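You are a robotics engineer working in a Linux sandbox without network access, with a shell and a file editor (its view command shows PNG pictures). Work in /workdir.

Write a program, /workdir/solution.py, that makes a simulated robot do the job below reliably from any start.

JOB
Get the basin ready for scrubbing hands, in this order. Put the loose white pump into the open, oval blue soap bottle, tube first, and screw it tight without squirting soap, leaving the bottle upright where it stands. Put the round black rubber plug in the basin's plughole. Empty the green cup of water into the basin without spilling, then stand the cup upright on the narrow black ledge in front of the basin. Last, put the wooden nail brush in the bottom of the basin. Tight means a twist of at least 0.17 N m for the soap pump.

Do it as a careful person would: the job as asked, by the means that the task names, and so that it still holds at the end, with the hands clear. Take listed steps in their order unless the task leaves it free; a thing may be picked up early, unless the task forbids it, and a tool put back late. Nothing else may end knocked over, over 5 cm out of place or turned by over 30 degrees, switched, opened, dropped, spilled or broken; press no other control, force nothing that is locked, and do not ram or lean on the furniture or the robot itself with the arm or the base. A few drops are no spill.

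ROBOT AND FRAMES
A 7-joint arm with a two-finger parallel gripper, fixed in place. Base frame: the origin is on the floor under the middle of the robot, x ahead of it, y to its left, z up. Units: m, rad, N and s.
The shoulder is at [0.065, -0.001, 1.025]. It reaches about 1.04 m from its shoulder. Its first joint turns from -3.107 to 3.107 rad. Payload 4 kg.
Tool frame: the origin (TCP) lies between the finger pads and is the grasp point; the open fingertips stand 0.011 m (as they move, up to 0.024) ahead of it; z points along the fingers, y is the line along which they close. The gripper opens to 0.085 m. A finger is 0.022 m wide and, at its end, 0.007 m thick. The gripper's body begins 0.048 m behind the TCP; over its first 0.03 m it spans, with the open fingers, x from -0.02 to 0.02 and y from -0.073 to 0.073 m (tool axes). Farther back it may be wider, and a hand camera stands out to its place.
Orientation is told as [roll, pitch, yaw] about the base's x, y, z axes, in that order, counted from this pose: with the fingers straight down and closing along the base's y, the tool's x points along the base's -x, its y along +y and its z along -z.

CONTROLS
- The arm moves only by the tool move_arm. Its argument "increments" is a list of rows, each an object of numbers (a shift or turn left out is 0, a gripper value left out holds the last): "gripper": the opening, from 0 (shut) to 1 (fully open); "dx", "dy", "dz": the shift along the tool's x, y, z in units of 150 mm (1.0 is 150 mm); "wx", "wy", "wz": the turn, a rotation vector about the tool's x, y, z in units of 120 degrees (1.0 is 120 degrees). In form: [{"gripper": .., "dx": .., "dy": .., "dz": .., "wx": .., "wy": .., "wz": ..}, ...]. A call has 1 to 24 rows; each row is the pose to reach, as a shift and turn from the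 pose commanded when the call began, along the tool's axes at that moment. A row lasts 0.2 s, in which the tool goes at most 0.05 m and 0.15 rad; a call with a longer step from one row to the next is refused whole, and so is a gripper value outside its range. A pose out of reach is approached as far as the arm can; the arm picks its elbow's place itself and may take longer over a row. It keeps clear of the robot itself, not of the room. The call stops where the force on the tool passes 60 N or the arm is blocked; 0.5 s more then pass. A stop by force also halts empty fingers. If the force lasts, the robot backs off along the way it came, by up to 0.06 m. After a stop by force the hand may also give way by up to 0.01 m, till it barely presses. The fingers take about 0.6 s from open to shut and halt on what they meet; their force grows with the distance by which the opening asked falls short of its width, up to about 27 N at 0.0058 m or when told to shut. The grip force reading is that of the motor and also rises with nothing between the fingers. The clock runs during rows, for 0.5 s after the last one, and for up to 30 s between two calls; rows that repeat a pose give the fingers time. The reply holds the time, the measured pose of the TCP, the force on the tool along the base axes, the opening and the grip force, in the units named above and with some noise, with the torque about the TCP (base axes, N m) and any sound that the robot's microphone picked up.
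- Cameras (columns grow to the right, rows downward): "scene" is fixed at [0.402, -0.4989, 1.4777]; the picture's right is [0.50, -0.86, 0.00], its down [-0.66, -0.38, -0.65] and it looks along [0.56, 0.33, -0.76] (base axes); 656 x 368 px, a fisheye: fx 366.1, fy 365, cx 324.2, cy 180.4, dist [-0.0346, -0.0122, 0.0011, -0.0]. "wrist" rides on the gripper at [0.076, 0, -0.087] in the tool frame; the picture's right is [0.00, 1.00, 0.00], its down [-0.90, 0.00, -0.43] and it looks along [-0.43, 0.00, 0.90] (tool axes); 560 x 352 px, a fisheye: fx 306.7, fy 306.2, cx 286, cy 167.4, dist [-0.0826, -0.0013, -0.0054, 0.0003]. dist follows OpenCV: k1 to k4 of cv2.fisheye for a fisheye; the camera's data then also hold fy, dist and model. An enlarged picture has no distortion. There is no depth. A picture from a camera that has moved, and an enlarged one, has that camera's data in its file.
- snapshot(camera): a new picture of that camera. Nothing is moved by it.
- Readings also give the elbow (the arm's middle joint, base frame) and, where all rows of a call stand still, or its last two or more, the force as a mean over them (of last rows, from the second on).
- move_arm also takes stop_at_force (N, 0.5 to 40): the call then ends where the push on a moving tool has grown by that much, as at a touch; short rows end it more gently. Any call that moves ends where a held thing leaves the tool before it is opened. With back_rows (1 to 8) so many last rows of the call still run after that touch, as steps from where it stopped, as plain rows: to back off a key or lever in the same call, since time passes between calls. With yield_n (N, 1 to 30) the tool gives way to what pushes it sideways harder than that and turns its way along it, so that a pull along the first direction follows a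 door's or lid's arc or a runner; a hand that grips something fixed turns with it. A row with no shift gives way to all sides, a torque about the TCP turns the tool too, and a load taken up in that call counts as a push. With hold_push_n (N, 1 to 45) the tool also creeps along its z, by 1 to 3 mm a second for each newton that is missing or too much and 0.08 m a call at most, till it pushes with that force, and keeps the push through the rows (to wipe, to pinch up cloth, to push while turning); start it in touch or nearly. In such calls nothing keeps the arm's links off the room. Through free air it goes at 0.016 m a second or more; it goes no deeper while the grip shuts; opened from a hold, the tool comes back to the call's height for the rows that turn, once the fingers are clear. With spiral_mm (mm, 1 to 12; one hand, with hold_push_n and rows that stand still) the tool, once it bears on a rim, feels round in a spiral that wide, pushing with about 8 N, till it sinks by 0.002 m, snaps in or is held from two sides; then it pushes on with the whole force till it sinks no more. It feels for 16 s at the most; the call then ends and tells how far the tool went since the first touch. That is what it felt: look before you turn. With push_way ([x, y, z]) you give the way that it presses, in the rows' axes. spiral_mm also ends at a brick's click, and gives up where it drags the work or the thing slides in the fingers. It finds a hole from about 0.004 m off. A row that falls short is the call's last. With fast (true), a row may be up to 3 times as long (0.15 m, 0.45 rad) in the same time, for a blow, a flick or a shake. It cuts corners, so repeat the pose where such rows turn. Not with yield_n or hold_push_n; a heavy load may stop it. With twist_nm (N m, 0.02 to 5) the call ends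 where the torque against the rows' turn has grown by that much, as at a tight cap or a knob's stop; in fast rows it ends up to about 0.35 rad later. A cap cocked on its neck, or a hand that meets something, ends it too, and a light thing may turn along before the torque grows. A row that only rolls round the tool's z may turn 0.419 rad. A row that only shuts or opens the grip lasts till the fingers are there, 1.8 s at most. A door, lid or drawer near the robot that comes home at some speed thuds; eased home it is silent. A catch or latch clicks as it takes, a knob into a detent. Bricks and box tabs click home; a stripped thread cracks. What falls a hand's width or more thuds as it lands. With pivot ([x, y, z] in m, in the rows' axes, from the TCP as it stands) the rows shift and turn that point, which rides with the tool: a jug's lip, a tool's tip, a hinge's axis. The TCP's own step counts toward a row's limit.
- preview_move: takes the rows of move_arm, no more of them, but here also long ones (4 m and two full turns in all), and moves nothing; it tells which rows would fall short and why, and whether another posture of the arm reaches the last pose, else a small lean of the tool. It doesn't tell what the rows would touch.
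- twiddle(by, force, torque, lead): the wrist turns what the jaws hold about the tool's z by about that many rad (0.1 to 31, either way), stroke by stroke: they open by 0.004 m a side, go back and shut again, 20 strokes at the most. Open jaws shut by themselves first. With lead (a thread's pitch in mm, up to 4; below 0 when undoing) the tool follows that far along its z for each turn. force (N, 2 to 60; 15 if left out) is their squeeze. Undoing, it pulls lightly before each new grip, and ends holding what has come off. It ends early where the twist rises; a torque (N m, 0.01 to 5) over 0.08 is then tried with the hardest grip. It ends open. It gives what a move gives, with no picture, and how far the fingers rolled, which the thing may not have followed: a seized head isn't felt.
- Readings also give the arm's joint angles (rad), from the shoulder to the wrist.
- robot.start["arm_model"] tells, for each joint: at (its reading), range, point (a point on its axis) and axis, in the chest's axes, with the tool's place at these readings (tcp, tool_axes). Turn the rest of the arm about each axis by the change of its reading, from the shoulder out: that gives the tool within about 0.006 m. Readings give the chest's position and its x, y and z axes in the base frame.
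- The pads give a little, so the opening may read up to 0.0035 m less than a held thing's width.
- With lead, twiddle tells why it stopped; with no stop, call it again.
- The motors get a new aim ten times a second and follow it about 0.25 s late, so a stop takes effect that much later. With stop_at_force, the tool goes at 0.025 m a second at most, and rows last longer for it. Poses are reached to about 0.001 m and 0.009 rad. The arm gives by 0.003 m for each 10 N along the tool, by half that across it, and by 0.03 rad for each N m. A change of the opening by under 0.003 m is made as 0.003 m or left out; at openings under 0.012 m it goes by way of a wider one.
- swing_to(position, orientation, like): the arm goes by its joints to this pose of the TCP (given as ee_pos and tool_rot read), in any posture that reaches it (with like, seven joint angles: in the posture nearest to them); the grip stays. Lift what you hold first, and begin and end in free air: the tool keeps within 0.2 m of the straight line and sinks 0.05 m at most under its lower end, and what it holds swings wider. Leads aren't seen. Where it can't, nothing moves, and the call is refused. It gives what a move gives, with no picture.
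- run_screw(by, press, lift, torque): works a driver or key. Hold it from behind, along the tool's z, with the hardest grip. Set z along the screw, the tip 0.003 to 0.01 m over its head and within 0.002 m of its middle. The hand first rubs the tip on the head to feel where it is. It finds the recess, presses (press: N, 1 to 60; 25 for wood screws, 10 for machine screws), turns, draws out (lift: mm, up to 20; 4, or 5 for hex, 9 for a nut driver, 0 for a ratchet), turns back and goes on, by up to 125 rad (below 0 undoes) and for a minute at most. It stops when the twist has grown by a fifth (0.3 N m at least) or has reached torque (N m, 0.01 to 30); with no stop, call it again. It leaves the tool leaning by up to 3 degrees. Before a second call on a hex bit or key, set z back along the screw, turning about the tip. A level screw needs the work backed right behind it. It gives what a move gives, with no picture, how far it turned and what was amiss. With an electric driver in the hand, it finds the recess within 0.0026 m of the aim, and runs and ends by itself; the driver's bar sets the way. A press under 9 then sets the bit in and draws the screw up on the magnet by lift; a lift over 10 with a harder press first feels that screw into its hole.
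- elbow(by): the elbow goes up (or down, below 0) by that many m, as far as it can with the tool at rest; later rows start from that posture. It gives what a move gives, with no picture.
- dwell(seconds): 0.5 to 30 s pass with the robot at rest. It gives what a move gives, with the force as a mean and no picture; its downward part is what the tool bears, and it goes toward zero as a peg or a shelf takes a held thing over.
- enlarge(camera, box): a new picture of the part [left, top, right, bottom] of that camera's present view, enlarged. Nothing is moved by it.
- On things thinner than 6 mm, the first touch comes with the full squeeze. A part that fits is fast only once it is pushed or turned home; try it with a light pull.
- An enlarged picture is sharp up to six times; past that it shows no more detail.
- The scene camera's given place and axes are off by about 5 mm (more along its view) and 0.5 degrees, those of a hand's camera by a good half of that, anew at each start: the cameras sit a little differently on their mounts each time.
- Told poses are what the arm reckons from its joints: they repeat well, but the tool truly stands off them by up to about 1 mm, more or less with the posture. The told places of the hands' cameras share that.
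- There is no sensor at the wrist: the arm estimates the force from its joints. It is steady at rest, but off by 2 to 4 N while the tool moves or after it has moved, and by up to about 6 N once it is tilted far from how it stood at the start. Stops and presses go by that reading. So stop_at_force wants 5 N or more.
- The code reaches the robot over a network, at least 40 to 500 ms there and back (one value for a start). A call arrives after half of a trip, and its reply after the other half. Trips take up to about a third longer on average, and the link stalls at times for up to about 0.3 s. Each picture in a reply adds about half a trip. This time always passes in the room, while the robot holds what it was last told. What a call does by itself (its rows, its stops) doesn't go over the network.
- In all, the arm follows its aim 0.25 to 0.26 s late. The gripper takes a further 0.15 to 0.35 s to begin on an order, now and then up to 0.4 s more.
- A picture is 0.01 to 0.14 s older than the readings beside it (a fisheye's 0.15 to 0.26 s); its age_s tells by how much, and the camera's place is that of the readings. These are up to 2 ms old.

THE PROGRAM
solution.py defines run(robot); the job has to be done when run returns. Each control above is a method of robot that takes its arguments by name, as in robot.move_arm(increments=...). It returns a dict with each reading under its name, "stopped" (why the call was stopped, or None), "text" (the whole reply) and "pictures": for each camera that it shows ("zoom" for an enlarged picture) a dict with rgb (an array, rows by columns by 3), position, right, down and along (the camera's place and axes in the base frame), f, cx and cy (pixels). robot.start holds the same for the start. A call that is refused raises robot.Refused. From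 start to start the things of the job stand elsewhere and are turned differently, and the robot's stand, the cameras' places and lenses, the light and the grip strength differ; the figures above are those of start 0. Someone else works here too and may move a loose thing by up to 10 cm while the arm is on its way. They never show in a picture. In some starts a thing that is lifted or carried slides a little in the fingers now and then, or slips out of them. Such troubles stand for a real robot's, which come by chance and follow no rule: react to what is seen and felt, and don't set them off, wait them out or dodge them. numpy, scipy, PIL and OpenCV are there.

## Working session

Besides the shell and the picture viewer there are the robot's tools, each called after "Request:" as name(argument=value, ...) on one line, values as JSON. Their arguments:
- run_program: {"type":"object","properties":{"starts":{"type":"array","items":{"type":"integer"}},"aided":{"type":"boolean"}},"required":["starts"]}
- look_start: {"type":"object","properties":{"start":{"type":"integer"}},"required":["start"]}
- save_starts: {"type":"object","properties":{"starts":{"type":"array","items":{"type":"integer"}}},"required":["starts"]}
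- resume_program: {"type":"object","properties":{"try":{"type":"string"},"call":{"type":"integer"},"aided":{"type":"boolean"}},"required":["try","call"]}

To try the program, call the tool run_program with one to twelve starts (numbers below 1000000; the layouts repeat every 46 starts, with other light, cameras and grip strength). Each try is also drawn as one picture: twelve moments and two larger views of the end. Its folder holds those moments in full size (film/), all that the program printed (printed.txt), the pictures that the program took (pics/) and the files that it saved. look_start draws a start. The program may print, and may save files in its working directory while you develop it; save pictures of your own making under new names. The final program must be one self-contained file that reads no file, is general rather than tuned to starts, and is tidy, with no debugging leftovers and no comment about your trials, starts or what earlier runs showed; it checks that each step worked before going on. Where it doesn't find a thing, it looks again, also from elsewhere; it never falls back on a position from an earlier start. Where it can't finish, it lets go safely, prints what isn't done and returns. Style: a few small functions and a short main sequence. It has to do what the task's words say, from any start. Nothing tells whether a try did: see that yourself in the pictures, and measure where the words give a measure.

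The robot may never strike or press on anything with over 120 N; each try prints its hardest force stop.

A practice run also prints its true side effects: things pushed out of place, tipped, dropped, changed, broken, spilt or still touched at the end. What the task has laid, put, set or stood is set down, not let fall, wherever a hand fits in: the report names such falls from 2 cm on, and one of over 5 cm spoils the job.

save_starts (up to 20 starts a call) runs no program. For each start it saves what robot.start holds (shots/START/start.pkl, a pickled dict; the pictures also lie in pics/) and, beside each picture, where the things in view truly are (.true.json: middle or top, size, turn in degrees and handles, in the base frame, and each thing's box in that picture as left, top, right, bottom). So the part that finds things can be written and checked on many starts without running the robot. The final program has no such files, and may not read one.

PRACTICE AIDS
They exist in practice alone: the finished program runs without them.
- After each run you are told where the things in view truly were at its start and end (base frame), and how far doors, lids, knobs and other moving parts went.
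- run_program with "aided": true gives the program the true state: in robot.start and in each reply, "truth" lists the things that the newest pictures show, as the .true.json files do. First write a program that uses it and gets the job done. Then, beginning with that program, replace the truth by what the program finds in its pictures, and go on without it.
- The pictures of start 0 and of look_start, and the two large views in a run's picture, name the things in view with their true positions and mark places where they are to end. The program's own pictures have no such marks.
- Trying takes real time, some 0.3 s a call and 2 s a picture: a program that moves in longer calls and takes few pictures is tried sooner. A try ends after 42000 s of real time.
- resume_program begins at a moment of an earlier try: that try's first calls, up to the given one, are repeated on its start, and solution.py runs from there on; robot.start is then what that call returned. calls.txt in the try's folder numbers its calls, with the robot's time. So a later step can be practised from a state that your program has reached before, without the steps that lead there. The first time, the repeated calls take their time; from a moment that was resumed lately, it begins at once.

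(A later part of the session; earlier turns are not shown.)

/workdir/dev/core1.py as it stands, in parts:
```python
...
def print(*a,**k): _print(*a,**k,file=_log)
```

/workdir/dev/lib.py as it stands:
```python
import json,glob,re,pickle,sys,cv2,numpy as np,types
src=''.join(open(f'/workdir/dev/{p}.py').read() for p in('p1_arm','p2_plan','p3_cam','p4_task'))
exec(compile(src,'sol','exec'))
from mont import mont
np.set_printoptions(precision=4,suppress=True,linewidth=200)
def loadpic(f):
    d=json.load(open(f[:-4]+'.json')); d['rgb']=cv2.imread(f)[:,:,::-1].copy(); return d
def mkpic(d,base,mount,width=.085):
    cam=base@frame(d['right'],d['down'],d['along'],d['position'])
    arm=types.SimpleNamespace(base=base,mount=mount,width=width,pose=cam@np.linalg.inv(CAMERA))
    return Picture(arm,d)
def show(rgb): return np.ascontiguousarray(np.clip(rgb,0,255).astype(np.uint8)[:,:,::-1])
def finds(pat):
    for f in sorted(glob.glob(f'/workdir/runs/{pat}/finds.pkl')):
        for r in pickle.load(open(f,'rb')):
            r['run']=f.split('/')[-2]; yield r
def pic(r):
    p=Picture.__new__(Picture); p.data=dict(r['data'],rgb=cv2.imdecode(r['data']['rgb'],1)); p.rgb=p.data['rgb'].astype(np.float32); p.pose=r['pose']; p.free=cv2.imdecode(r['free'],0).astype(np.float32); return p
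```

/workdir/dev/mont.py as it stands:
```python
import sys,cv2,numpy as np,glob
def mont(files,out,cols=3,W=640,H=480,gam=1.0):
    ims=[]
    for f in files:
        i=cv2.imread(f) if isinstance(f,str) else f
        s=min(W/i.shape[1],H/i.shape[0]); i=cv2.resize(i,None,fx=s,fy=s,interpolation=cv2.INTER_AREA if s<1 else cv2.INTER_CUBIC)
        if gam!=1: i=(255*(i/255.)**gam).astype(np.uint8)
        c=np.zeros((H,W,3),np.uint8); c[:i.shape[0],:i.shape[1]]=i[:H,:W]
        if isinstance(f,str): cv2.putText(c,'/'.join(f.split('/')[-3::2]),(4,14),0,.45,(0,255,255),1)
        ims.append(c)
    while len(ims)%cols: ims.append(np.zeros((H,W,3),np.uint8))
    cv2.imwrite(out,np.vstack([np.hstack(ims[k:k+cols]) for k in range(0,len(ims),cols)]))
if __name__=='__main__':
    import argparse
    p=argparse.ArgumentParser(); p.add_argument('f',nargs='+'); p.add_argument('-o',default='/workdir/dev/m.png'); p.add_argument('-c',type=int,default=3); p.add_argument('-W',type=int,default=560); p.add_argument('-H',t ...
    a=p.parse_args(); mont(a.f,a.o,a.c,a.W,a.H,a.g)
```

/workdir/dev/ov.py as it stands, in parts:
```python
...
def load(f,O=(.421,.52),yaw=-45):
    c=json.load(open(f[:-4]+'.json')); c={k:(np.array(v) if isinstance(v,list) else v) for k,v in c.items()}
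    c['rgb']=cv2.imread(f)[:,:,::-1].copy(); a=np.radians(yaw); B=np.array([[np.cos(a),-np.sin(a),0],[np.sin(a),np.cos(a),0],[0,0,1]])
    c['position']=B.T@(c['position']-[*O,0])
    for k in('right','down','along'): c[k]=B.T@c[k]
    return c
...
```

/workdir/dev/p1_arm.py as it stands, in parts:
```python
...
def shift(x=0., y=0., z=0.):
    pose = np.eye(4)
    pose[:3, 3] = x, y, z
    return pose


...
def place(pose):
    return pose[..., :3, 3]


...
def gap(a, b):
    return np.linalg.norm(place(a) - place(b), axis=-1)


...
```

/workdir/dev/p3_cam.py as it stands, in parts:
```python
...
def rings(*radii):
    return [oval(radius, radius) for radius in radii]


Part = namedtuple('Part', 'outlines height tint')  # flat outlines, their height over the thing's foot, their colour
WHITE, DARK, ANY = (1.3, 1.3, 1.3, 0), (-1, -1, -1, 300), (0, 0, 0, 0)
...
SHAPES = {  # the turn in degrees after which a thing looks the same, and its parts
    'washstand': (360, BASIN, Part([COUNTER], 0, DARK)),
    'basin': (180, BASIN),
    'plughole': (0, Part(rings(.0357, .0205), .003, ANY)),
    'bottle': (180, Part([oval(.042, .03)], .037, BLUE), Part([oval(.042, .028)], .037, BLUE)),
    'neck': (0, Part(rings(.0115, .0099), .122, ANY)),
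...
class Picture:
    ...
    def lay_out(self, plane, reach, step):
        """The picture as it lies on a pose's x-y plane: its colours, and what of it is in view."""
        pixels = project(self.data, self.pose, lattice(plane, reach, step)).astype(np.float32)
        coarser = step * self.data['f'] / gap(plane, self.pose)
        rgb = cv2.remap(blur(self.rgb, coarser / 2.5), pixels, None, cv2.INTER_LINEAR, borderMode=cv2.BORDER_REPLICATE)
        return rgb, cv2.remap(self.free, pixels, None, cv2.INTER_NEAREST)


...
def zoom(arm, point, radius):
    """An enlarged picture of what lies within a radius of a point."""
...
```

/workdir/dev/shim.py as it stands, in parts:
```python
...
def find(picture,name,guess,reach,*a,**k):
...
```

View /workdir/dev/o.png

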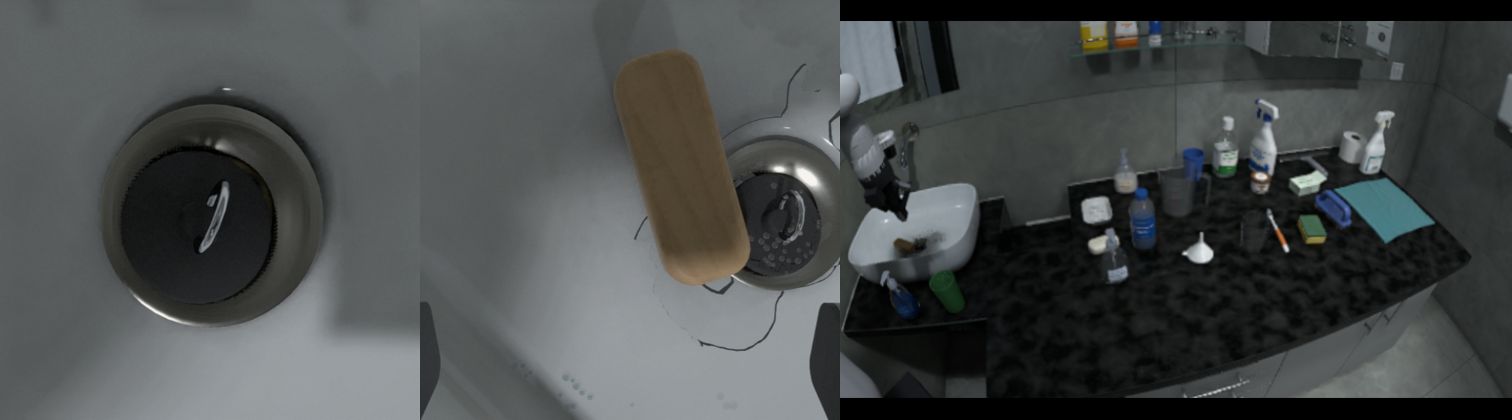

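```bash
cd /workdir/dev; ls; grep -n "def " p4_task.py; cat t78.py
```

```text
a0.txt
a1.txt
aid.py
b.sh
bot.pkl
bottle.pkl
col.py
core1.py
dabs.py
dd.py
e.py
e1.py
e2.py
e3.py
e4.py
e5.py
e6.py
e7.py
ed.py
fin.sh
final_079.py
final_085.py
final_086.py
keep_065.py
l.sh
last.sh
lib.py
lib0.py
lp.py
m.png
m0.txt
m1.txt
m2.png
m_scene0.png
m_scene1.png
m_scene2.png
m_wrist0.png
m_wrist1.png
m_wrist2.png
mk.sh
mkres.py
mkres2.py
mkx6.py
mock.py
mont.py
o.png
ov.py
p1_arm.py
p2_plan.py
p3_cam.py
p4_076.py
p4_task.py
pic.py
rep.py
room.py
room2.py
shim.py
t1.py
t10.py
t11.py
t12.py
t13.py
t14.py
t15.py
t16.py
t17.py
t18.py
t19.py
t2.py
t20.py
t21.py
t22.py
t23.py
t24.py
t25.py
t26.py
t27.py
t28.py
t29.py
t3.py
t30.py
t31.py
t32.py
t33.py
t34.py
t4.py
t40.py
t41.py
t42.py
t43.py
t44.py
t45.py
t46.py
t47.py
t48.py
t49.py
t5.py
t50.py
t51.py
t52.py
t53.py
t54.py
t55.py
t56.py
t57.py
t58.py
t59.py
t6.py
t60.py
t61.py
t62.py
t7.py
t70.py
t71.py
t72.py
t73.py
t74.py
t75.py
t76.py
t77.py
t78.py
t8.py
t9.py
tab.py
tab2.py
v.png
x1.py
x2.py
x3.py
x4.py
x5.py
x6.py
x7.py
x8.py
xr.py
xr0.py
8:def approach(grasp, back=.06, up=.06):
14:def departures(grasp):
22:def plan_grasp(cell, name, grasps, costs, opening, uses):
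39:def draw_out(cell, name):
61:def still_there(cell, name):
66:def close_in(cell, name, path, widths, watchful):
81:def take(cell, name, grasps, costs, opening, widths, uses):
103:def lift(cell):
109:def bring(cell, paths, ignore=()):
116:def set_down(arm, force=9):
125:def scatter(spacing):
130:def touch(arm, pose):
137:def let_go(cell, opening, back=.06, up=.06):
143:def free_hand(cell):
167:def locate_bottle(cell, top):
175:def pump_paths(cell, hold):
182:def view_pump(arm, collar):
187:def drift(old, new, plane, size, reach, step=.4):
196:def slide(before, now, collar, bend):
215:def neck_covered(cell):
226:def seat_pump(cell, seat):
240:def take_pump(cell):
248:def insert_pump(cell):
279:def locate_spout(cell, twist=0.):
288:def twist_head(cell, angle, force):
314:def tighten_pump(cell):
335:def plug_paths(cell, hold):
341:def dab(arm, spot):
346:def seat_plug(arm, rim):
357:def put_plug(cell):
382:def pour_paths(cell, hold, start):
395:def ledge_paths(hold):
400:def empty_cup(cell):
435:def basin_paths(hold):
443:def roll_paths(hold):
450:def move_brush(cell, depth, paths):
471:def roll_brush(cell):
479:def put_brush(cell):
502:def attempt(cell, step, loose):
517:def run(robot):
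from lib import *
base=np.linalg.inv(shift(.457,.556)@turn(Z,-45*DEG)); ims=[]
for f in sorted(glob.glob('/workdir/runs/086_start1042/pics/*zoom.png')):
    d=loadpic(f); p=mkpic(d,base,np.eye(4)); c=place(p.pose)
    if np.hypot(c[0]-.003,c[1]+.006)>.09 or c[2]>1.05 or int(f[-12:-9])<100: continue
    m,H=find(p,'plughole',shift(.003,-.006,.772),.02,finest=.0002); mr,R=find(p,'ring',H,.012,finest=.0002); mp,P=find(p,'plug',shift(z=-.004)@H,.008,finest=.0002)
    print(f[-12:-9],c,'%.2f %.2f %.2f'%(m,mr,mp),(place(R)-place(H))*1000,(place(P)-place(H))*1000)
    ims.append(cv2.resize(show(255*(p.rgb/255)**.7),(420,420)))
e=cv2.imread(sorted(glob.glob('/workdir/runs/086_start1042/film/*'))[-1]); ims=ims[:2]+[cv2.resize(e,(int(e.shape[1]*420/e.shape[0]),420))]
cv2.imwrite('o.png',np.hstack(ims))
```

```bash
cd /workdir/dev; awk '/^def dab/,/^def (pour|empty|take_cup|cup)/' p4_task.py | head -220
```

```text
def dab(arm, spot):
    arm.reach(shift(z=.008) @ spot, step=.025)
    return touch(arm, spot)


def seat_plug(arm, rim):
    """Dab the plug round the plughole till it sinks in, or else end where it went deepest."""
    spots, depths = [aside @ rim for aside in scatter(.001)], []
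    for spot in spots:
        depths.append(dab(arm, spot))
        if depths[-1] > .0024:
            return
    log('  D', np.round(depths, 4) * 1000)
    dab(arm, spots[np.argmax(depths)])


def put_plug(cell):
    arm = cell.arm
    options = [(heading, tilt) for heading in headings(15) for tilt in np.array([0, 12, 24, 36, 48]) * DEG]
    grasps = np.array([turn(Z, heading) @ shift(.006 * np.sin(tilt), 0, .0185 + .008 * np.sin(tilt))
                       @ pointing(0, tilt) @ shift(z=-.024) for heading, tilt in options])
    costs = np.array([tilt + .4 * abs(np.sin(heading)) for heading, tilt in options])
    hold = take(cell, 'plug', grasps, costs, .04, (.003, .026), [lambda hold: plug_paths(cell, hold)])
    zz(cell, 'plug', hold)
    lift(cell)
    _, over, rim = bring(cell, plug_paths(cell, hold))
    arm.reach(over, within=.005, step=.025)
    seat_plug(arm, rim)
    zz(cell, 'plug', hold)
    set_down(arm, 12)
    let_go(cell, .04, back=0, up=.1)
    hole = cell.things['plug'] = cell.things['plughole']
    mark, ring = find(look_at(cell, 'plughole', hole)[1], 'ring', hole, .012, finest=.0002)
    require(mark > SURE['ring'] and gap(ring, hole) < .002, 'the plug does not sit straight in the plughole')


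# ---------------------------------------------------------------- the cup

CUP_RADIUS, CUP_HEIGHT, CARRY = .037, .1, .16


def pour_paths(cell, hold, start):
```

```bash
cd /workdir/dev; cat p3_cam.py; cat lib.py; sed -n 100,165p p4_task.py; sed -n 330,345p p4_task.py; sed -n 495,540p p4_task.py
```

```text
# ---------------------------------------------------------------- seeing

def oval(length, width, power=2.):
    round_ = np.exp(1j * np.linspace(0, 2 * np.pi, 96, endpoint=False))
    points = np.c_[round_.real, round_.imag]
    return np.sign(points) * np.abs(points) ** (2 / power) * [length, width]


def turned(*profile):
    """The outline of a thing that is round about x, from pairs of x and radius in mm."""
    side = np.array(profile) / 1000
    return np.vstack([side, side[::-1] * [1, -1]])


def rings(*radii):
    return [oval(radius, radius) for radius in radii]


Part = namedtuple('Part', 'outlines height tint')  # flat outlines, their height over the thing's foot, their colour
WHITE, DARK, ANY = (1.3, 1.3, 1.3, 0), (-1, -1, -1, 300), (0, 0, 0, 0)
BLUE, GREEN, WOOD = (-5, 0, 5, 0), (-7, 10, -3, -50), (8, 0, -8, 0)
COUNTER = np.array([(-.275, -.305), (.265, -.305), (.265, -.557), (.7, -.557), (.7, -.1), (.25, -.1), (.17, -.145),
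                    (-.275, -.14)])
BASIN = Part([oval(.236, .174, 4)], RIM - TOP, WHITE)
SHAPES = {  # the turn in degrees after which a thing looks the same, and its parts
    'washstand': (360, BASIN, Part([COUNTER], 0, DARK)),
    'basin': (180, BASIN),
    'plughole': (0, Part(rings(.0357, .0205), .003, ANY)),
    'bottle': (180, Part([oval(.042, .03)], .037, BLUE), Part([oval(.042, .028)], .037, BLUE)),
    'neck': (0, Part(rings(.0115, .0099), .122, ANY)),
    'pump': (360, Part([turned((-77, 10), (-69, 10), (-69, 6.3), (-59.5, 6.3), (-59.5, 3.8), (-50, 3.8), (-50, 7.5),
                               (-44, 7.5), (-44, 14.2), (-26, 14.2), (-26, 5.7), (-7, 5.7), (-1, 3), (7, 2.8),
                               (7, 2.1), (50, 2.1))], .0145, WHITE)),
    'spout': (360, Part([turned((-9.5, 7), (-8.5, 9.3), (-6.5, 10.3), (7, 10.7), (36.3, 3.7))], .158, WHITE)),
    'tube': (180, Part([turned((-10, 2.1), (10, 2.1))], 0, WHITE)),
    'plug': (0, Part(rings(.0232), .012, ANY)),
    'ring': (180, Part([oval(.0095, .0015, 4)], .034, WHITE)),
    'cup': (0, Part(rings(.037), .1, GREEN)),
    'brush': (180, Part([oval(.047, .018, 7)], .03, WOOD))}


def extent(part):
    return np.linalg.norm(np.vstack(part.outlines), axis=1).max()


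def lattice(plane, reach, step):
    """Points on a pose's x-y plane, so many steps to either side along x and y."""
    x, y = np.meshgrid(*(np.arange(-count, count + 1) * step for count in reach))
    return carry(plane, np.stack([x, y, 0 * x], -1))


def blur(image, sigma):
    return cv2.GaussianBlur(image, (0, 0), sigma)


def edges(image):
    """The direction of edges as the cosine and sine of twice its angle; near 1 in size on a clear edge."""
    down, right = np.gradient(blur(np.atleast_3d(image), .8).reshape(*image.shape[:2], -1), axis=(0, 1))
    field = ((right + 1j * down) ** 2).mean(-1)
    field /= np.sqrt(np.abs(field) * blur(np.abs(field), 2)) + .5
    return [field.real, field.imag]


def stencil(part, yaw, step):
    """A part's edges, and its inside less its surroundings, as filters for a picture with that step."""
    half = int(extent(part) / step) + 6
    body = np.zeros((8 * half + 4,) * 2, np.uint8)
    corners = [(outline @ turn(Z, yaw)[:2, :2].T / step + half) * 4 + 1.5 for outline in part.outlines]
    cv2.fillPoly(body, [np.round(points * 16).astype(np.int32) for points in corners], 255, shift=4)
    body = cv2.resize(body, None, fx=.25, fy=.25, interpolation=cv2.INTER_AREA).astype(np.float32) / 255
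    down, right = np.gradient(body)
    border = (right + 1j * down) ** 2
    border /= np.abs(border).sum()
    around = cv2.dilate(body, np.ones((9, 9))) - body
    return border.real, border.imag, body / body.sum() - around / around.sum()


def project(lens, pose, points):
    """Where a camera at a pose sees points."""
    seen = (points - place(pose)) @ pose[:3, :3]
    off = np.linalg.norm(seen[..., :2], axis=-1, keepdims=True) + 1e-12
    angle = np.minimum(np.arctan2(off, seen[..., 2:]), 1.3)
    fisheye = lens.get('model') == 'fisheye'
    radius = angle * np.polyval([*lens['dist'][::-1], 1], angle ** 2) if fisheye else np.tan(angle)
    return seen[..., :2] / off * radius * [lens['f'], lens.get('fy', lens['f'])] + [lens['cx'], lens['cy']]


class Picture:
    """A picture of the wrist camera, and where it was taken from."""

    def __init__(self, arm, data):
        self.data, self.rgb = data, data['rgb'].astype(np.float32)
        self.pose = arm.base @ frame(data['right'], data['down'], data['along'], data['position']) @ arm.mount
        self.free = np.ones(self.rgb.shape[:2], np.float32)
        balls = hand_balls(arm.width)[:20]
        for share in np.linspace(0, 1, 8):
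            for ball in balls[:-4] * share + balls[4:] * (1 - share):
                centre = carry(arm.pose, ball[None, :3])[0]
                radius = data['f'] * (ball[3] + .002) / np.linalg.norm(centre - place(self.pose))
                cv2.circle(self.free, project(data, self.pose, centre).astype(int).tolist(), int(radius), 0, -1)

    def lay_out(self, plane, reach, step):
        """The picture as it lies on a pose's x-y plane: its colours, and what of it is in view."""
        pixels = project(self.data, self.pose, lattice(plane, reach, step)).astype(np.float32)
        coarser = step * self.data['f'] / gap(plane, self.pose)
        rgb = cv2.remap(blur(self.rgb, coarser / 2.5), pixels, None, cv2.INTER_LINEAR, borderMode=cv2.BORDER_REPLICATE)
        return rgb, cv2.remap(self.free, pixels, None, cv2.INTER_NEAREST)


def tint(rgb, colour):
    return np.clip((rgb @ np.float32(colour[:3]) + colour[3]) / (rgb.sum(-1) + 150), 0, 1)


def match(picture, part, guess, reach, yaws, step):
    """How well a part fits (1 at best), for each yaw and each place within reach of a guess."""
    margin = int(extent(part) / step) + 7
    rgb, free = picture.lay_out(guess @ shift(z=part.height), reach + margin, step)
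    layers = [layer * free for layer in (*edges(rgb), tint(rgb, part.tint))]
    marks = [sum(cv2.filter2D(layer, -1, kernel) for layer, kernel in zip(layers, stencil(part, yaw, step)))
             for yaw in yaws]
    return np.array(marks)[:, margin:-margin, margin:-margin] / (1 + any(part.tint))


def find(picture, name, guess, reach, sweep=180, finest=.0004, allowed=None):
    """Search for a thing round a guess, from coarse to fine; gives how well it fits and its pose."""
    symmetry, *parts = SHAPES[name]
    step, spin = extent(parts[0]) / 24, 6 * DEG
    reach, turns = np.ceil(np.broadcast_to(reach, 2) / step), min(sweep, symmetry // 2) // 6
    while True:
        yaws = np.arange(-turns, turns + 1) * spin
        marks = np.mean([match(picture, part, guess, reach, yaws, step) for part in parts], axis=0)
        points = lattice(guess, reach, step)
        if allowed:
            marks -= ~allowed(points[..., 0], points[..., 1], yaw_of(guess) + yaws[:, None, None])
        best = np.unravel_index(marks.argmax(), marks.shape)
        guess = shift(*points[best[1:]] - place(guess)) @ guess @ turn(Z, yaws[best[0]])
        if step < 1.4 * max(finest, gap(guess @ shift(z=parts[0].height), picture.pose) / picture.data['f']):
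            return marks[best], guess
        step, spin, reach, turns = step / 2, spin / 2, np.minimum(2 * reach, 4), min(turns, 3)


# ---------------------------------------------------------------- looking

CAMERA = shift(.076, 0, -.087) @ turn(Z, 90 * DEG) @ turn(X, -25.5 * DEG)
ON_COUNTER = shift(z=TOP)
SURVEYS = [(.17, -.3, 90), (.4, -.33, 150), (-.14, -.24, 100), (.3, -.25, 30)]  # x, y, heading
SURE = {'bottle': .33, 'pump': .45, 'plug': .37, 'cup': .35, 'brush': .36,  # the least fit that counts as seen
        'plughole': .3, 'neck': .6, 'spout': .45, 'ring': .42}
SURE_FROM_AFAR = {**SURE, 'plug': .88, 'brush': .45}


def snap(arm):
    return Picture(arm, arm.robot.snapshot(camera='wrist')['pictures']['wrist'])


def zoom(arm, point, radius):
    """An enlarged picture of what lies within a radius of a point."""
    lens, camera = arm.robot.start['pictures']['wrist'], arm.pose @ CAMERA
    size = np.array(lens['rgb'].shape[1::-1])
    middle = np.clip(project(lens, camera, point), 20, size - 20)
    half = lens['f'] * np.arctan2(radius, np.linalg.norm(point - place(camera)))
    box = np.r_[np.maximum(middle - half, 0), np.minimum(middle + half, size)]
    return Picture(arm, arm.robot.enlarge(camera='wrist', box=box.astype(int).tolist())['pictures']['zoom'])


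def go_over(cell, point, distance, heading=None, radius=0., tilt=0, opening=OPEN):
    """Bring the camera over a point, as straight as the room allows and with the basin out of the way."""
    options = np.array(list(product((0, .06), headings(15), np.array([0, -15, 15, -30, 30]) * DEG)))
    cameras = np.array([shift(*point) @ pointing(way, tilt * DEG + slant) @ shift(z=-distance - more)
                        for more, way, slant in options]) @ turn(Z, 90 * DEG)
    views, shares = cameras @ np.linalg.inv(CAMERA), np.linspace(.1, 1, 12)[:, None]
    sights = point + shares[..., None] * (place(cameras) - point)
    hidden = np.maximum(radius * (1 - shares) - basin_distance(sights), 0).sum(0)
    turning = cell.effort(views) / 5 if heading is None else np.abs(wrap(options[:, 1] - heading)) / 2
    costs = turning + 2 * (hidden > 0) + 15 * hidden + np.abs(options) @ [8, 0, 3]
    cell.travel(cell.choose(views[:, None], costs, width=OPEN, load=hand_balls(0))[0])  # fingers open or shut
    cell.arm.grip(opening)


def look_at(cell, name, guess, heading=None):
    """Look for a thing from above a guess; gives its pose, or None, and the picture."""
    size = extent(SHAPES[name][1])
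    point = place(guess) + Z * BULK.get(name, [0])[-1]
    go_over(cell, point, .21, heading, size)
    picture = zoom(cell.arm, point, size + .03)
    mark, pose = find(picture, name, shift(*place(guess)), .03, finest=.0002)
    return (pose if mark > SURE[name] else None), picture


def on_counter(x, y, _):
    return (x > -.27) & (x < .57) & (y > np.where(x > .25, -.56, -.32)) & (y < np.where(x > .2, -.06, -.13))


def in_basin(x, y, _):
    return (np.abs(x) < .17) & (np.abs(y) < .12)


def survey(cell, names, first=0):
    """Note roughly where things are, looking from one place after another and at last into the basin."""
    for x, y, heading in [*np.roll(SURVEYS, -first, axis=0), (0, -.04, 90)]:
        go_over(cell, np.array([x, y, TOP]), .45, heading * DEG, tilt=-10, opening=0)
        picture = snap(cell.arm)
        middle, allowed, sure = ((shift(.15, -.31, TOP), on_counter, SURE_FROM_AFAR) if y < -.2 else
                                 (shift(z=BASIN_FLOOR + .002), in_basin, SURE))
        fits = {name: find(picture, name, middle, (.42, .25), finest=.002, allowed=allowed) for name in names}
        seen = {name: pose for name, (mark, pose) in fits.items() if mark > sure[name]}
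        cell.things.update(seen)
        names = [name for name in names if name not in seen]
        if not names:
            break


def oval_yaw(picture, axis):
    """How the oval bottle is turned about its known axis: a mean of all yaws, by how well its thin outline fits."""
    yaws = np.arange(0, 180, 5) * DEG
    marks = match(picture, Part([oval(.0415, .0298)], .037, BLUE), axis, np.array([2, 2]), yaws, .0005)
    return np.angle(np.exp(15 * marks.max((1, 2)) + 2j * yaws).sum()) / 2


def toppled(picture, brush):
    """The brush's pose unless it stands on its bristles: on its side (bristles towards -y) less wood shows,
    on its back the wood is speckled. One that the basin's rim partly hides counts as standing."""
    sides = carry(brush, np.array([(0, -.018, .034), (0, .018, .034)]))
    if basin_distance(np.linspace(sides, place(picture.pose), 60)).min() < 0:
        return None
    rgb, _ = picture.lay_out(brush @ shift(z=.032), (60, 90), .0005)
    wood, light = tint(rgb, WOOD).mean(1), rgb.sum(-1)
    first, last = np.flatnonzero(wood >= (wood.max() + wood.min()) / 2)[[0, -1]]
    if last - first > 60:
        speckle = np.abs(blur(light, .8) - blur(light, 2.5)) / (blur(light, 2.5) + 30)
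        return brush if np.percentile(speckle[70:111], 80) > .04 else None
    grain = np.abs(np.diff(light)).mean(1)
    flipped = grain[last:last + 20].sum() > grain[first - 20:first].sum()
    return brush @ shift(y=((first + last) / 2 - 90) * .0005) @ turn(Z, np.pi * flipped) @ shift(y=-.007)


def orient(picture, name, pose):
    """Turn a thing's pose by a telling detail: the plug's ring, the bristles of a toppled brush."""
    if name == 'plug':
        return find(picture, 'ring', pose, 0)[1]
    on_side = toppled(picture, pose) if name == 'brush' else None
    return pose if on_side is None else on_side


def locate(cell, name, detail=None):
    """Note exactly where a thing is, by itself or by a detail, searching if need be; gives the picture of it."""
    for first in range(3):
        for _ in range(2 if name in cell.things else 0):
            guess = cell.things[name]
            pose, picture = look_at(cell, detail or name, guess)
            if pose is None:
                break
            cell.things[name] = orient(picture, name, pose)
            if gap(cell.things[name], guess) < .012:
                return picture
        survey(cell, [name], first)
    raise Trouble(f'the {detail or name} is nowhere to be seen')


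def before_robot(x, y, yaw):
    """Whether a basin at that place in the base frame would have the robot in front of it."""
    return np.hypot(x + .65 * np.sin(yaw), y - .65 * np.cos(yaw)) < .35


def straighten_up(cell):
    """Bring an arm that leans sideways upright and away from the wall, and one beside the robot's head forward."""
    arm = cell.arm
    if abs(arm.joints[2]) > .5:
        arm.read(arm.robot.elbow(by=.15))
        poses = np.array([at_least(arm.pose, x) @ turn(Z, roll) for x in (-.05, .1) for roll in headings(20)])
        cell.travel(cell.choose(poses[:, None], costs=np.abs(arm.postures(poses)[0][:, 6] - arm.joints[6]) / 5)[0])
    elif arm.joints[0] > 1.4:
        arm.move(shift(*arm.base[:3, 0] * .12) @ arm.pose)


def find_washstand(cell):
    """Set the frame roughly, and find the plughole."""
    arm = cell.arm
    for camera in ('wrist', 'scene', 'wrist', 'wrist'):
        arm.set_frame(arm.base)
        picture = Picture(arm, arm.robot.snapshot(camera=camera)['pictures'][camera])
        mark, pose = find(picture, 'washstand', ON_COUNTER, 1, finest=.004, allowed=before_robot)
        if mark > .15:
            arm.set_frame(shift(z=-TOP) @ pose)
            straighten_up(cell)
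            hole, _ = look_at(cell, 'plughole', shift(z=BASIN_FLOOR - .004))
            if hole is not None:
                return hole
        elif camera == 'scene':
            inwards = shift(*(arm.pivots[1] - place(arm.pose))[:2] / 5)
            arm.move(inwards @ arm.pose @ turn(Z, 60 * DEG), stop_at_force=12)
    raise Trouble('the basin is nowhere to be seen')


def calibrate(cell, hole):
    """Correct the camera's place by the plughole's size and by how it seems to move as the hand goes round it."""
    terms, seen = [], []
    for heading in (0, 90, 180):
        pose, picture = look_at(cell, 'plughole', hole, heading * DEG)
        require(pose is not None, 'the plughole is not seen clearly')
        fits = [find(picture, 'plughole', shift(z=rise / 1000) @ pose, .003, finest=.0002) for rise in range(-11, 12)]
        seen.extend(place(max(fits, key=lambda fit: fit[0])[1]) - place(hole))
        terms.extend(np.c_[X, Y, -picture.pose[:3, :3]])
    x, y, *error = np.linalg.lstsq(terms, seen, rcond=None)[0]
    cell.arm.mount = cell.arm.mount @ shift(*error)
    return shift(x, y) @ hole


def get_bearings(cell):
    hole = calibrate(cell, find_washstand(cell))
    go_over(cell, np.array([0, -.05, RIM]), .36, 90 * DEG, tilt=10)
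    mark, basin = find(snap(cell.arm), 'basin', ON_COUNTER, .06, sweep=12, finest=.001)
    require(mark > .35, 'the basin is not seen clearly')
    origin = shift(z=-TOP) @ basin
    cell.arm.set_frame(origin)
    cell.things['plughole'] = np.linalg.inv(origin) @ hole
import json,glob,re,pickle,sys,cv2,numpy as np,types
src=''.join(open(f'/workdir/dev/{p}.py').read() for p in('p1_arm','p2_plan','p3_cam','p4_task'))
exec(compile(src,'sol','exec'))
from mont import mont
np.set_printoptions(precision=4,suppress=True,linewidth=200)
def loadpic(f):
    d=json.load(open(f[:-4]+'.json')); d['rgb']=cv2.imread(f)[:,:,::-1].copy(); return d
def mkpic(d,base,mount,width=.085):
    cam=base@frame(d['right'],d['down'],d['along'],d['position'])
    arm=types.SimpleNamespace(base=base,mount=mount,width=width,pose=cam@np.linalg.inv(CAMERA))
    return Picture(arm,d)
def show(rgb): return np.ascontiguousarray(np.clip(rgb,0,255).astype(np.uint8)[:,:,::-1])
def finds(pat):
    for f in sorted(glob.glob(f'/workdir/runs/{pat}/finds.pkl')):
        for r in pickle.load(open(f,'rb')):
            r['run']=f.split('/')[-2]; yield r
def pic(r):
    p=Picture.__new__(Picture); p.data=dict(r['data'],rgb=cv2.imdecode(r['data']['rgb'],1)); p.rgb=p.data['rgb'].astype(np.float32); p.pose=r['pose']; p.free=cv2.imdecode(r['free'],0).astype(np.float32); return p
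    raise Trouble(f'the {name} cannot be gripped')


def lift(cell):
    paths = departures(cell.arm.pose)
    path = paths[np.argmax(cell.rate(paths[:, 1:], from_here=True).clip(max=.6))]
    require(not cell.arm.move(*path, step=.02), 'what was gripped is not lifted')


def bring(cell, paths, ignore=()):
    """Carry what is held to the beginning of the best of some paths; gives that path."""
    path = cell.choose(paths, costs=cell.effort(paths[:, 0]) / 30, load=cell.load[:0], ignore=ignore)
    cell.travel(path[0])
    return path


def set_down(arm, force=9):
    """Lower what is held till it is borne, and take the push off again."""
    for _ in range(3):
        require(not arm.press(force, rows=9), 'what was held has got away')
        if arm.force[2] > force / 2:
            break
    arm.press(1, rows=4)


def scatter(spacing):
    """Sideways shifts that cover a growing disc evenly."""
    return [shift(*turn(Z, 2.4 * count)[:2, 0] * spacing * count ** .5) for count in range(16)]


def touch(arm, pose):
    """Lower what is held through a pose till it is stopped; gives how far below the pose that is."""
    require(arm.move(shift(z=-.022) @ pose, step=.002, stop_at_force=8), 'no rim is felt')
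    require(arm.width > .002, 'what was held has got away')
    return pose[2, 3] - arm.pose[2, 3]


def let_go(cell, opening, back=.06, up=.06):
    cell.arm.grip(opening)
    cell.load = cell.load[:0]
    cell.arm.move(*approach(cell.arm.pose, back, up)[::-1], step=.025)


def free_hand(cell):
    """Set down what is still held, where it came from if there is a way, and get clear."""
    arm = cell.arm
    arm.press(1, rows=3)
    if len(cell.load) and arm.grip(0) > .002:
        with suppress(Trouble):
            path = approach(shift(z=.01) @ cell.source)
            if gap(arm.pose, path[0]) > .1:
                arm.move(shift(z=np.clip(1.04 - arm.pose[2, 3], 0, .13)) @ arm.pose, step=.02)
            cell.travel(path[0])
            arm.move(*path, step=.025, stop_at_force=10)
        arm.move(shift(z=TOP - arm.pose[2, 3]) @ arm.pose, step=.004, stop_at_force=8)
    up = np.clip(1 - arm.pose[2, 3], 0, .1)
    let_go(cell, max(arm.width + .02, .045), back=up / 3, up=up)


# ---------------------------------------------------------------- the pump

NECK, PRESS, STROKE = .122, 34, 125 * DEG
COLLAR = shift(-.0345, 0, .0145)
PUMP_MARKS = np.array([  # place beyond the collar's middle, height over the axis: head, stem, collar's edge, tube's tip
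    (-.04, .005), (-.022, .005), (.01, .011), (.11, 0)])

    raise Trouble('the bottle does not turn back')


# ---------------------------------------------------------------- the plug

def plug_paths(cell, hold):
    """Ways down to the plughole, each ending with the plug level with its flange."""
    ends = [cell.things['plughole'] @ turn(Z, heading) @ np.linalg.inv(hold) for heading in headings(15)]
    return np.array([[shift(z=.15) @ end @ shift(z=-.02), shift(z=.08) @ end, shift(z=.004) @ end] for end in ends])


def dab(arm, spot):
    arm.reach(shift(z=.008) @ spot, step=.025)
    return touch(arm, spot)


    (insert_pump, ['bottle', 'pump', 'plug', 'cup', 'brush'], 'put the pump into the bottle'),
    (tighten_pump, [], 'screw the pump tight'),
    (put_plug, ['plug', 'cup', 'brush'], 'plug the basin'),
    (empty_cup, ['cup', 'brush'], 'empty the cup and stand it on the ledge'),
    (put_brush, ['brush'], 'put the brush in the basin')]


def attempt(cell, step, loose):
    """Carry out a step, beginning afresh after a mishap; tells whether it got done."""
    for _ in range(4):
        try:
            if loose:
                survey(cell, loose)
            step(cell)
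            return True
        except Exception as trouble:  # whatever went wrong, the hand has to let go safely
            print(f'{step.__name__}: {trouble}')
            with suppress(Trouble, cell.arm.robot.Refused):
                free_hand(cell)
    return False


def run(robot):
    cell = Cell(robot)
    for done, (step, loose, _) in enumerate(STEPS):
        if not attempt(cell, step, loose):
            print('Not done:', '; '.join(aim for *_, aim in STEPS[done:]))
            return
    with suppress(Trouble, robot.Refused):
        survey(cell, [])
```

```bash
cd /workdir/dev; ls /workdir/runs | sed 's/_.*//' | uniq -c | tail -15; cat > t80.py <<'EOF'
from lib import *
out=[]
for d in sorted(glob.glob('/workdir/runs/0[78]*_start*')):
    fs=sorted(glob.glob(d+'/pics/*zoom.png'))
    if len(fs)<6: continue
    def spot(f):
        j=json.load(open(f[:-4]+'.json')); h,w=cv2.imread(f).shape[:2]
        r=np.array(j['along'])+np.array(j['right'])*(w/2-j['cx'])/j['f']+np.array(j['down'])*(h/2-j['cy'])/j['f']
        p=np.array(j['position']); return p+r*(.772-p[2])/r[2]
    s=[spot(f) for f in fs]; hole=s[2]
    for f,x in list(zip(fs,s))[5:]:
        if np.linalg.norm(x-hole)<.012: out.append((f,hole))
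print(len(out)); pickle.dump(out,open('checks.pkl','wb'))
for f,h in out: print(f[14:],end='  ')
EOF
python3 t80.py
```

```text
      1 072
      1 073
      1 074
      1 075
      1 076
      1 077
     12 078
     12 079
      4 080
      1 081
      1 082
      1 083
      1 084
     12 085
     12 086
111
070_start236/pics/437_zoom.png  070_start236/pics/448_zoom.png  070_start236/pics/450_zoom.png  070_start236/pics/474_zoom.png  070_start236/pics/483_zoom.png  070_start236/pics/485_zoom.png  070_start236/pics/507_zoom.png  070_start236/pics/516_zoom.png  070_start236/pics/518_zoom.png  070_start236/pics/542_zoom.png  070_start236/pics/569_zoom.png  073_start239/pics/429_zoom.png  073_start239/pics/440_zoom.png  073_start239/pics/493_zoom.png  073_start239/pics/688_zoom.png  074_start236/pics/417_zoom.png  074_start236/pics/419_zoom.png  074_start236/pics/425_zoom.png  074_start236/pics/428_zoom.png  076_start236/pics/1078_zoom.png  076_start236/pics/1081_zoom.png  076_start236/pics/1083_zoom.png  076_start236/pics/1090_zoom.png  076_start236/pics/1112_zoom.png  076_start236/pics/1115_zoom.png  076_start236/pics/1121_zoom.png  076_start236/pics/1144_zoom.png  076_start236/pics/1177_zoom.png  076_start236/pics/1180_zoom.png  076_start236/pics/1211_zoom.png  076_start236/pics/1214_zoom.png  076_start236/pics/1220_zoom.png  076_start236/pics/1242_zoom.png  076_start236/pics/1277_zoom.png  076_start236/pics/1279_zoom.png  076_start236/pics/1285_zoom.png  076_start236/pics/1307_zoom.png  076_start236/pics/1310_zoom.png  076_start236/pics/1312_zoom.png  076_start236/pics/1318_zoom.png  076_start236/pics/1340_zoom.png  076_start236/pics/1342_zoom.png  076_start236/pics/1349_zoom.png  076_start236/pics/771_zoom.png  076_start236/pics/805_zoom.png  076_start236/pics/807_zoom.png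  076_start236/pics/813_zoom.png  076_start236/pics/944_zoom.png  076_start236/pics/946_zoom.png  076_start236/pics/952_zoom.png  076_start236/pics/963_zoom.png  076_start236/pics/988_zoom.png  078_start500/pics/239_zoom.png  078_start501/pics/255_zoom.png  078_start502/pics/254_zoom.png  078_start503/pics/243_zoom.png  078_start504/pics/247_zoom.png  078_start505/pics/258_zoom.png  078_start506/pics/245_zoom.png  078_start507/pics/236_zoom.png  078_start508/pics/253_zoom.png  078_start509/pics/288_zoom.png  078_start510/pics/271_zoom.png  078_start511/pics/269_zoom.png  079_start1018/pics/253_zoom.png  079_start1019/pics/257_zoom.png  079_start1020/pics/252_zoom.png  079_start1021/pics/228_zoom.png  079_start1022/pics/235_zoom.png  079_start1023/pics/250_zoom.png  079_start1024/pics/301_zoom.png  079_start1025/pics/232_zoom.png  079_start1025/pics/255_zoom.png  079_start1025/pics/340_zoom.png  079_start1025/pics/426_zoom.png  079_start1026/pics/236_zoom.png  079_start1027/pics/250_zoom.png  079_start1028/pics/252_zoom.png  079_start1029/pics/242_zoom.png  080_start1018/pics/260_zoom.png  080_start1024/pics/246_zoom.png  080_start1025/pics/242_zoom.png  080_start1029/pics/247_zoom.png  085_start1030/pics/395_zoom.png  085_start1031/pics/278_zoom.png  085_start1032/pics/247_zoom.png  085_start1032/pics/272_zoom.png  085_start1032/pics/341_zoom.png  085_start1033/pics/253_zoom.png  085_start1034/pics/233_zoom.png  085_start1035/pics/255_zoom.png  085_start1036/pics/290_zoom.png  085_start1037/pics/256_zoom.png  085_start1038/pics/255_zoom.png  085_start1038/pics/277_zoom.png  085_start1038/pics/308_zoom.png  085_start1039/pics/230_zoom.png  085_start1040/pics/243_zoom.png  085_start1041/pics/250_zoom.png  086_start1042/pics/302_zoom.png  086_start1043/pics/245_zoom.png  086_start1044/pics/239_zoom.png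  086_start1045/pics/238_zoom.png  086_start1046/pics/262_zoom.png  086_start1047/pics/234_zoom.png  086_start1048/pics/264_zoom.png  086_start1049/pics/277_zoom.png  086_start1050/pics/250_zoom.png  086_start1051/pics/288_zoom.png  086_start1052/pics/237_zoom.png  086_start1053/pics/262_zoom.png  
```

```bash
cd /workdir/dev; cat > t81.py <<'EOF'
from lib import *
SHAPES['flange']=(0,Part(rings(.0357),.003,ANY))
SHAPES['disc']=(0,Part(rings(.0232),.008,DARK))
ims=[]; data=[]
for f,h in pickle.load(open('checks.pkl','rb')):
    if f[14:17]<'078': continue
    p=mkpic(loadpic(f),np.eye(4),np.eye(4))
    mf,F=find(p,'flange',shift(*h),.012,finest=.0002)
    mr,R=find(p,'ring',F,.012,finest=.0002); md,D=find(p,'disc',F,.008,finest=.0002)
    c=place(p.pose)-place(F)
    print(len(ims),f[14:-9].replace('/pics',''),'cam',np.round(c,2),'%.2f %.2f %.2f'%(mf,mr,md),'ring %.1f disc %.1f'%(gap(R,F)*1000,gap(D,F)*1000),np.round((place(D)-place(F))[:2]*1000,1))
    rgb,_=p.lay_out(F@shift(z=.005),(90,90),.0005); im=show(255*(rgb/255)**.7)
    cv2.putText(im,str(len(ims)),(3,14),0,.5,(0,0,255),1); ims.append(im); data.append((f,F))
pickle.dump(data,open('checks2.pkl','wb'))
while len(ims)%9: ims.append(0*ims[0])
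cv2.imwrite('o.png',np.vstack([np.hstack(ims[i:i+9]) for i in range(0,len(ims),9)]))
EOF
python3 t81.py
```

```text
0 078_start500/239 cam [-0.   -0.    0.21] 0.69 0.57 0.43 ring 1.4 disc 1.5 [-0.5 -1.4]
1 078_start501/255 cam [-0.    0.    0.21] 0.92 0.61 0.24 ring 0.2 disc 2.0 [-0.5 -1.9]
2 078_start502/254 cam [0.   0.   0.21] 0.52 0.60 0.20 ring 2.8 disc 0.9 [-0.7 -0.5]
3 078_start503/243 cam [-0.   -0.    0.21] 1.07 0.68 0.29 ring 0.2 disc 0.3 [ 0.2 -0.2]
4 078_start504/247 cam [0.   0.   0.21] 1.04 0.70 0.27 ring 0.4 disc 1.7 [-1.2 -1.2]
5 078_start505/258 cam [0.   0.   0.21] 1.00 0.59 0.33 ring 0.2 disc 0.5 [ 0.2 -0.5]
6 078_start506/245 cam [-0.    0.    0.21] 0.81 0.58 0.21 ring 0.7 disc 2.8 [-1.  -2.7]
7 078_start507/236 cam [-0.   -0.    0.21] 0.77 0.59 0.23 ring 0.7 disc 1.3 [-1.2 -0.5]
8 078_start508/253 cam [-0.   -0.    0.21] 0.71 0.51 0.43 ring 2.9 disc 1.8 [-1.7  0.7]
9 078_start509/288 cam [0.   0.   0.21] 1.03 0.61 0.24 ring 0.4 disc 1.7 [-1.2 -1.2]
10 078_start510/271 cam [0.   0.   0.21] 0.84 0.62 0.24 ring 0.6 disc 2.4 [ 0.  -2.4]
11 078_start511/269 cam [ 0.01 -0.    0.21] 1.12 0.65 0.23 ring 0.6 disc 2.1 [-1.2 -1.7]
12 079_start1018/253 cam [-0.    0.    0.21] 1.10 0.71 0.21 ring 0.3 disc 2.3 [-1.2 -1.9]
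13 079_start1019/257 cam [0.   0.   0.21] 0.57 0.61 0.30 ring 1.0 disc 3.2 [3.1 0.7]
14 079_start1020/252 cam [-0.   -0.    0.21] 0.86 0.67 0.22 ring 0.4 disc 2.6 [-1.  -2.4]
15 079_start1021/228 cam [0.   0.   0.21] 1.01 0.69 0.26 ring 0.3 disc 1.9 [-1.2 -1.4]
16 079_start1022/235 cam [ 0.   -0.    0.21] 1.19 0.64 0.24 ring 0.2 disc 2.2 [-0.5 -2.2]
17 079_start1023/250 cam [ 0.   -0.    0.21] 0.76 0.70 0.29 ring 1.1 disc 1.5 [1.  1.2]
18 079_start1024/301 cam [-0.   -0.    0.21] 0.90 0.71 0.22 ring 0.6 disc 2.9 [-1.2 -2.7]
19 079_start1025/232 cam [ 0.   -0.    0.21] 0.61 0.54 0.26 ring 1.9 disc 3.7 [-0.7 -3.6]
20 079_start1025/255 cam [ 0.   -0.    0.26] 0.82 0.50 0.53 ring 1.3 disc 2.9 [ 0.  -2.9]
21 079_start1025/340 cam [-0.    0.    0.25] 0.80 0.56 0.46 ring 1.3 disc 1.8 [-0.7 -1.7]
22 079_start1025/426 cam [-0.    0.    0.25] 0.81 0.59 0.47 ring 1.5 disc 1.9 [-0.2 -1.9]
23 079_start1026/236 cam [ 0.   -0.    0.21] 0.88 0.62 0.25 ring 0.2 disc 1.8 [-0.7 -1.7]
24 079_start1027/250 cam [ 0.   -0.01  0.21] 0.76 0.57 0.31 ring 2.1 disc 2.7 [ 0.  -2.7]
25 079_start1028/252 cam [-0.    0.    0.21] 0.75 0.68 0.24 ring 0.4 disc 1.5 [-1.2 -1. ]
26 079_start1029/242 cam [ 0.   -0.    0.21] 0.86 0.62 0.39 ring 2.3 disc 2.0 [-0.5 -1.9]
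27 080_start1018/260 cam [-0.    0.    0.21] 1.07 0.71 0.22 ring 0.4 disc 2.2 [-1.9 -1. ]
28 080_start1024/246 cam [-0.   -0.    0.21] 0.78 0.72 0.22 ring 0.2 disc 3.3 [-2.2 -2.4]
29 080_start1025/242 cam [ 0.   -0.    0.21] 0.62 0.64 0.24 ring 1.4 disc 2.5 [-0.5 -2.4]
30 080_start1029/247 cam [ 0.   -0.    0.21] 0.84 0.63 0.29 ring 2.6 disc 2.6 [-1.7 -1.9]
31 085_start1030/395 cam [-0.    0.01  0.21] 0.78 0.68 0.26 ring 0.8 disc 0.7 [-0.5 -0.5]
32 085_start1031/278 cam [ 0.   -0.    0.21] 0.77 0.61 0.20 ring 0.6 disc 3.1 [-2.2 -2.2]
33 085_start1032/247 cam [-0.    0.    0.21] 0.84 0.58 0.45 ring 1.9 disc 3.5 [-3.4 -0.7]
34 085_start1032/272 cam [-0.   -0.    0.25] 0.86 0.55 0.48 ring 1.8 disc 3.2 [-3.1 -0.7]
35 085_start1032/341 cam [-0.    0.    0.21] 0.84 0.60 0.47 ring 1.4 disc 2.0 [-1.9  0.5]
36 085_start1033/253 cam [-0.   -0.    0.21] 0.71 0.61 0.21 ring 1.3 disc 3.2 [-0.7 -3.1]
37 085_start1034/233 cam [-0.   -0.    0.21] 0.86 0.61 0.36 ring 1.7 disc 2.8 [-0.7 -2.7]
38 085_start1035/255 cam [0.   0.   0.21] 0.50 0.74 0.19 ring 4.0 disc 12.5 [ 8.  -9.7]
39 085_start1036/290 cam [0.   0.   0.21] 0.81 0.62 0.21 ring 0.8 disc 2.8 [-1.7 -2.2]
40 085_start1037/256 cam [-0.   -0.    0.21] 0.90 0.60 0.26 ring 1.3 disc 0.9 [-0.5 -0.7]
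41 085_start1038/255 cam [-0.   -0.    0.21] 0.80 0.42 0.30 ring 2.9 disc 5.3 [3.9 3.6]
42 085_start1038/277 cam [0.   0.   0.26] 0.80 0.36 0.39 ring 4.4 disc 3.9 [3.4 1.9]
43 085_start1038/308 cam [-0.    0.    0.21] 0.82 0.57 0.27 ring 0.6 disc 0.0 [0. 0.]
44 085_start1039/230 cam [-0.   -0.    0.21] 0.71 0.72 0.21 ring 1.8 disc 3.6 [-1.2 -3.4]
45 085_start1040/243 cam [-0.   -0.    0.21] 1.09 0.60 0.21 ring 0.0 disc 2.2 [-1.5 -1.7]
46 085_start1041/250 cam [0.   0.   0.21] 1.03 0.59 0.22 ring 0.2 disc 1.9 [-1.7 -1. ]
47 086_start1042/302 cam [-0.    0.    0.21] 0.74 0.58 0.20 ring 2.7 disc 6.8 [-4.8 -4.8]
48 086_start1043/245 cam [ 0.   -0.    0.21] 0.65 0.62 0.20 ring 0.6 disc 1.8 [-0.7 -1.7]
49 086_start1044/239 cam [-0.   -0.    0.21] 1.15 0.59 0.24 ring 0.3 disc 2.2 [-1.  -1.9]
50 086_start1045/238 cam [0.   0.   0.21] 0.52 0.76 0.21 ring 1.0 disc 2.7 [ 0.2 -2.7]
51 086_start1046/262 cam [-0.01 -0.    0.21] 0.61 0.75 0.21 ring 1.3 disc 3.2 [-1.5 -2.9]
52 086_start1047/234 cam [0.   0.   0.21] 1.16 0.52 0.21 ring 0.2 disc 2.1 [-1.5 -1.4]
53 086_start1048/264 cam [ 0.   -0.    0.21] 1.06 0.70 0.21 ring 0.2 disc 2.1 [-1.9 -0.7]
54 086_start1049/277 cam [-0.   -0.    0.21] 0.74 0.66 0.30 ring 2.8 disc 1.4 [ 1. -1.]
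55 086_start1050/250 cam [ 0.   -0.    0.21] 0.76 0.68 0.25 ring 0.6 disc 1.4 [-0.7 -1.2]
56 086_start1051/288 cam [-0.   -0.    0.21] 1.19 0.58 0.25 ring 0.4 disc 1.9 [-1.2 -1.4]
57 086_start1052/237 cam [0.   0.   0.21] 0.87 0.59 0.27 ring 0.6 disc 1.7 [-0.2 -1.7]
58 086_start1053/262 cam [0.   0.   0.21] 0.82 0.58 0.25 ring 0.3 disc 1.4 [-0.7 -1.2]
```

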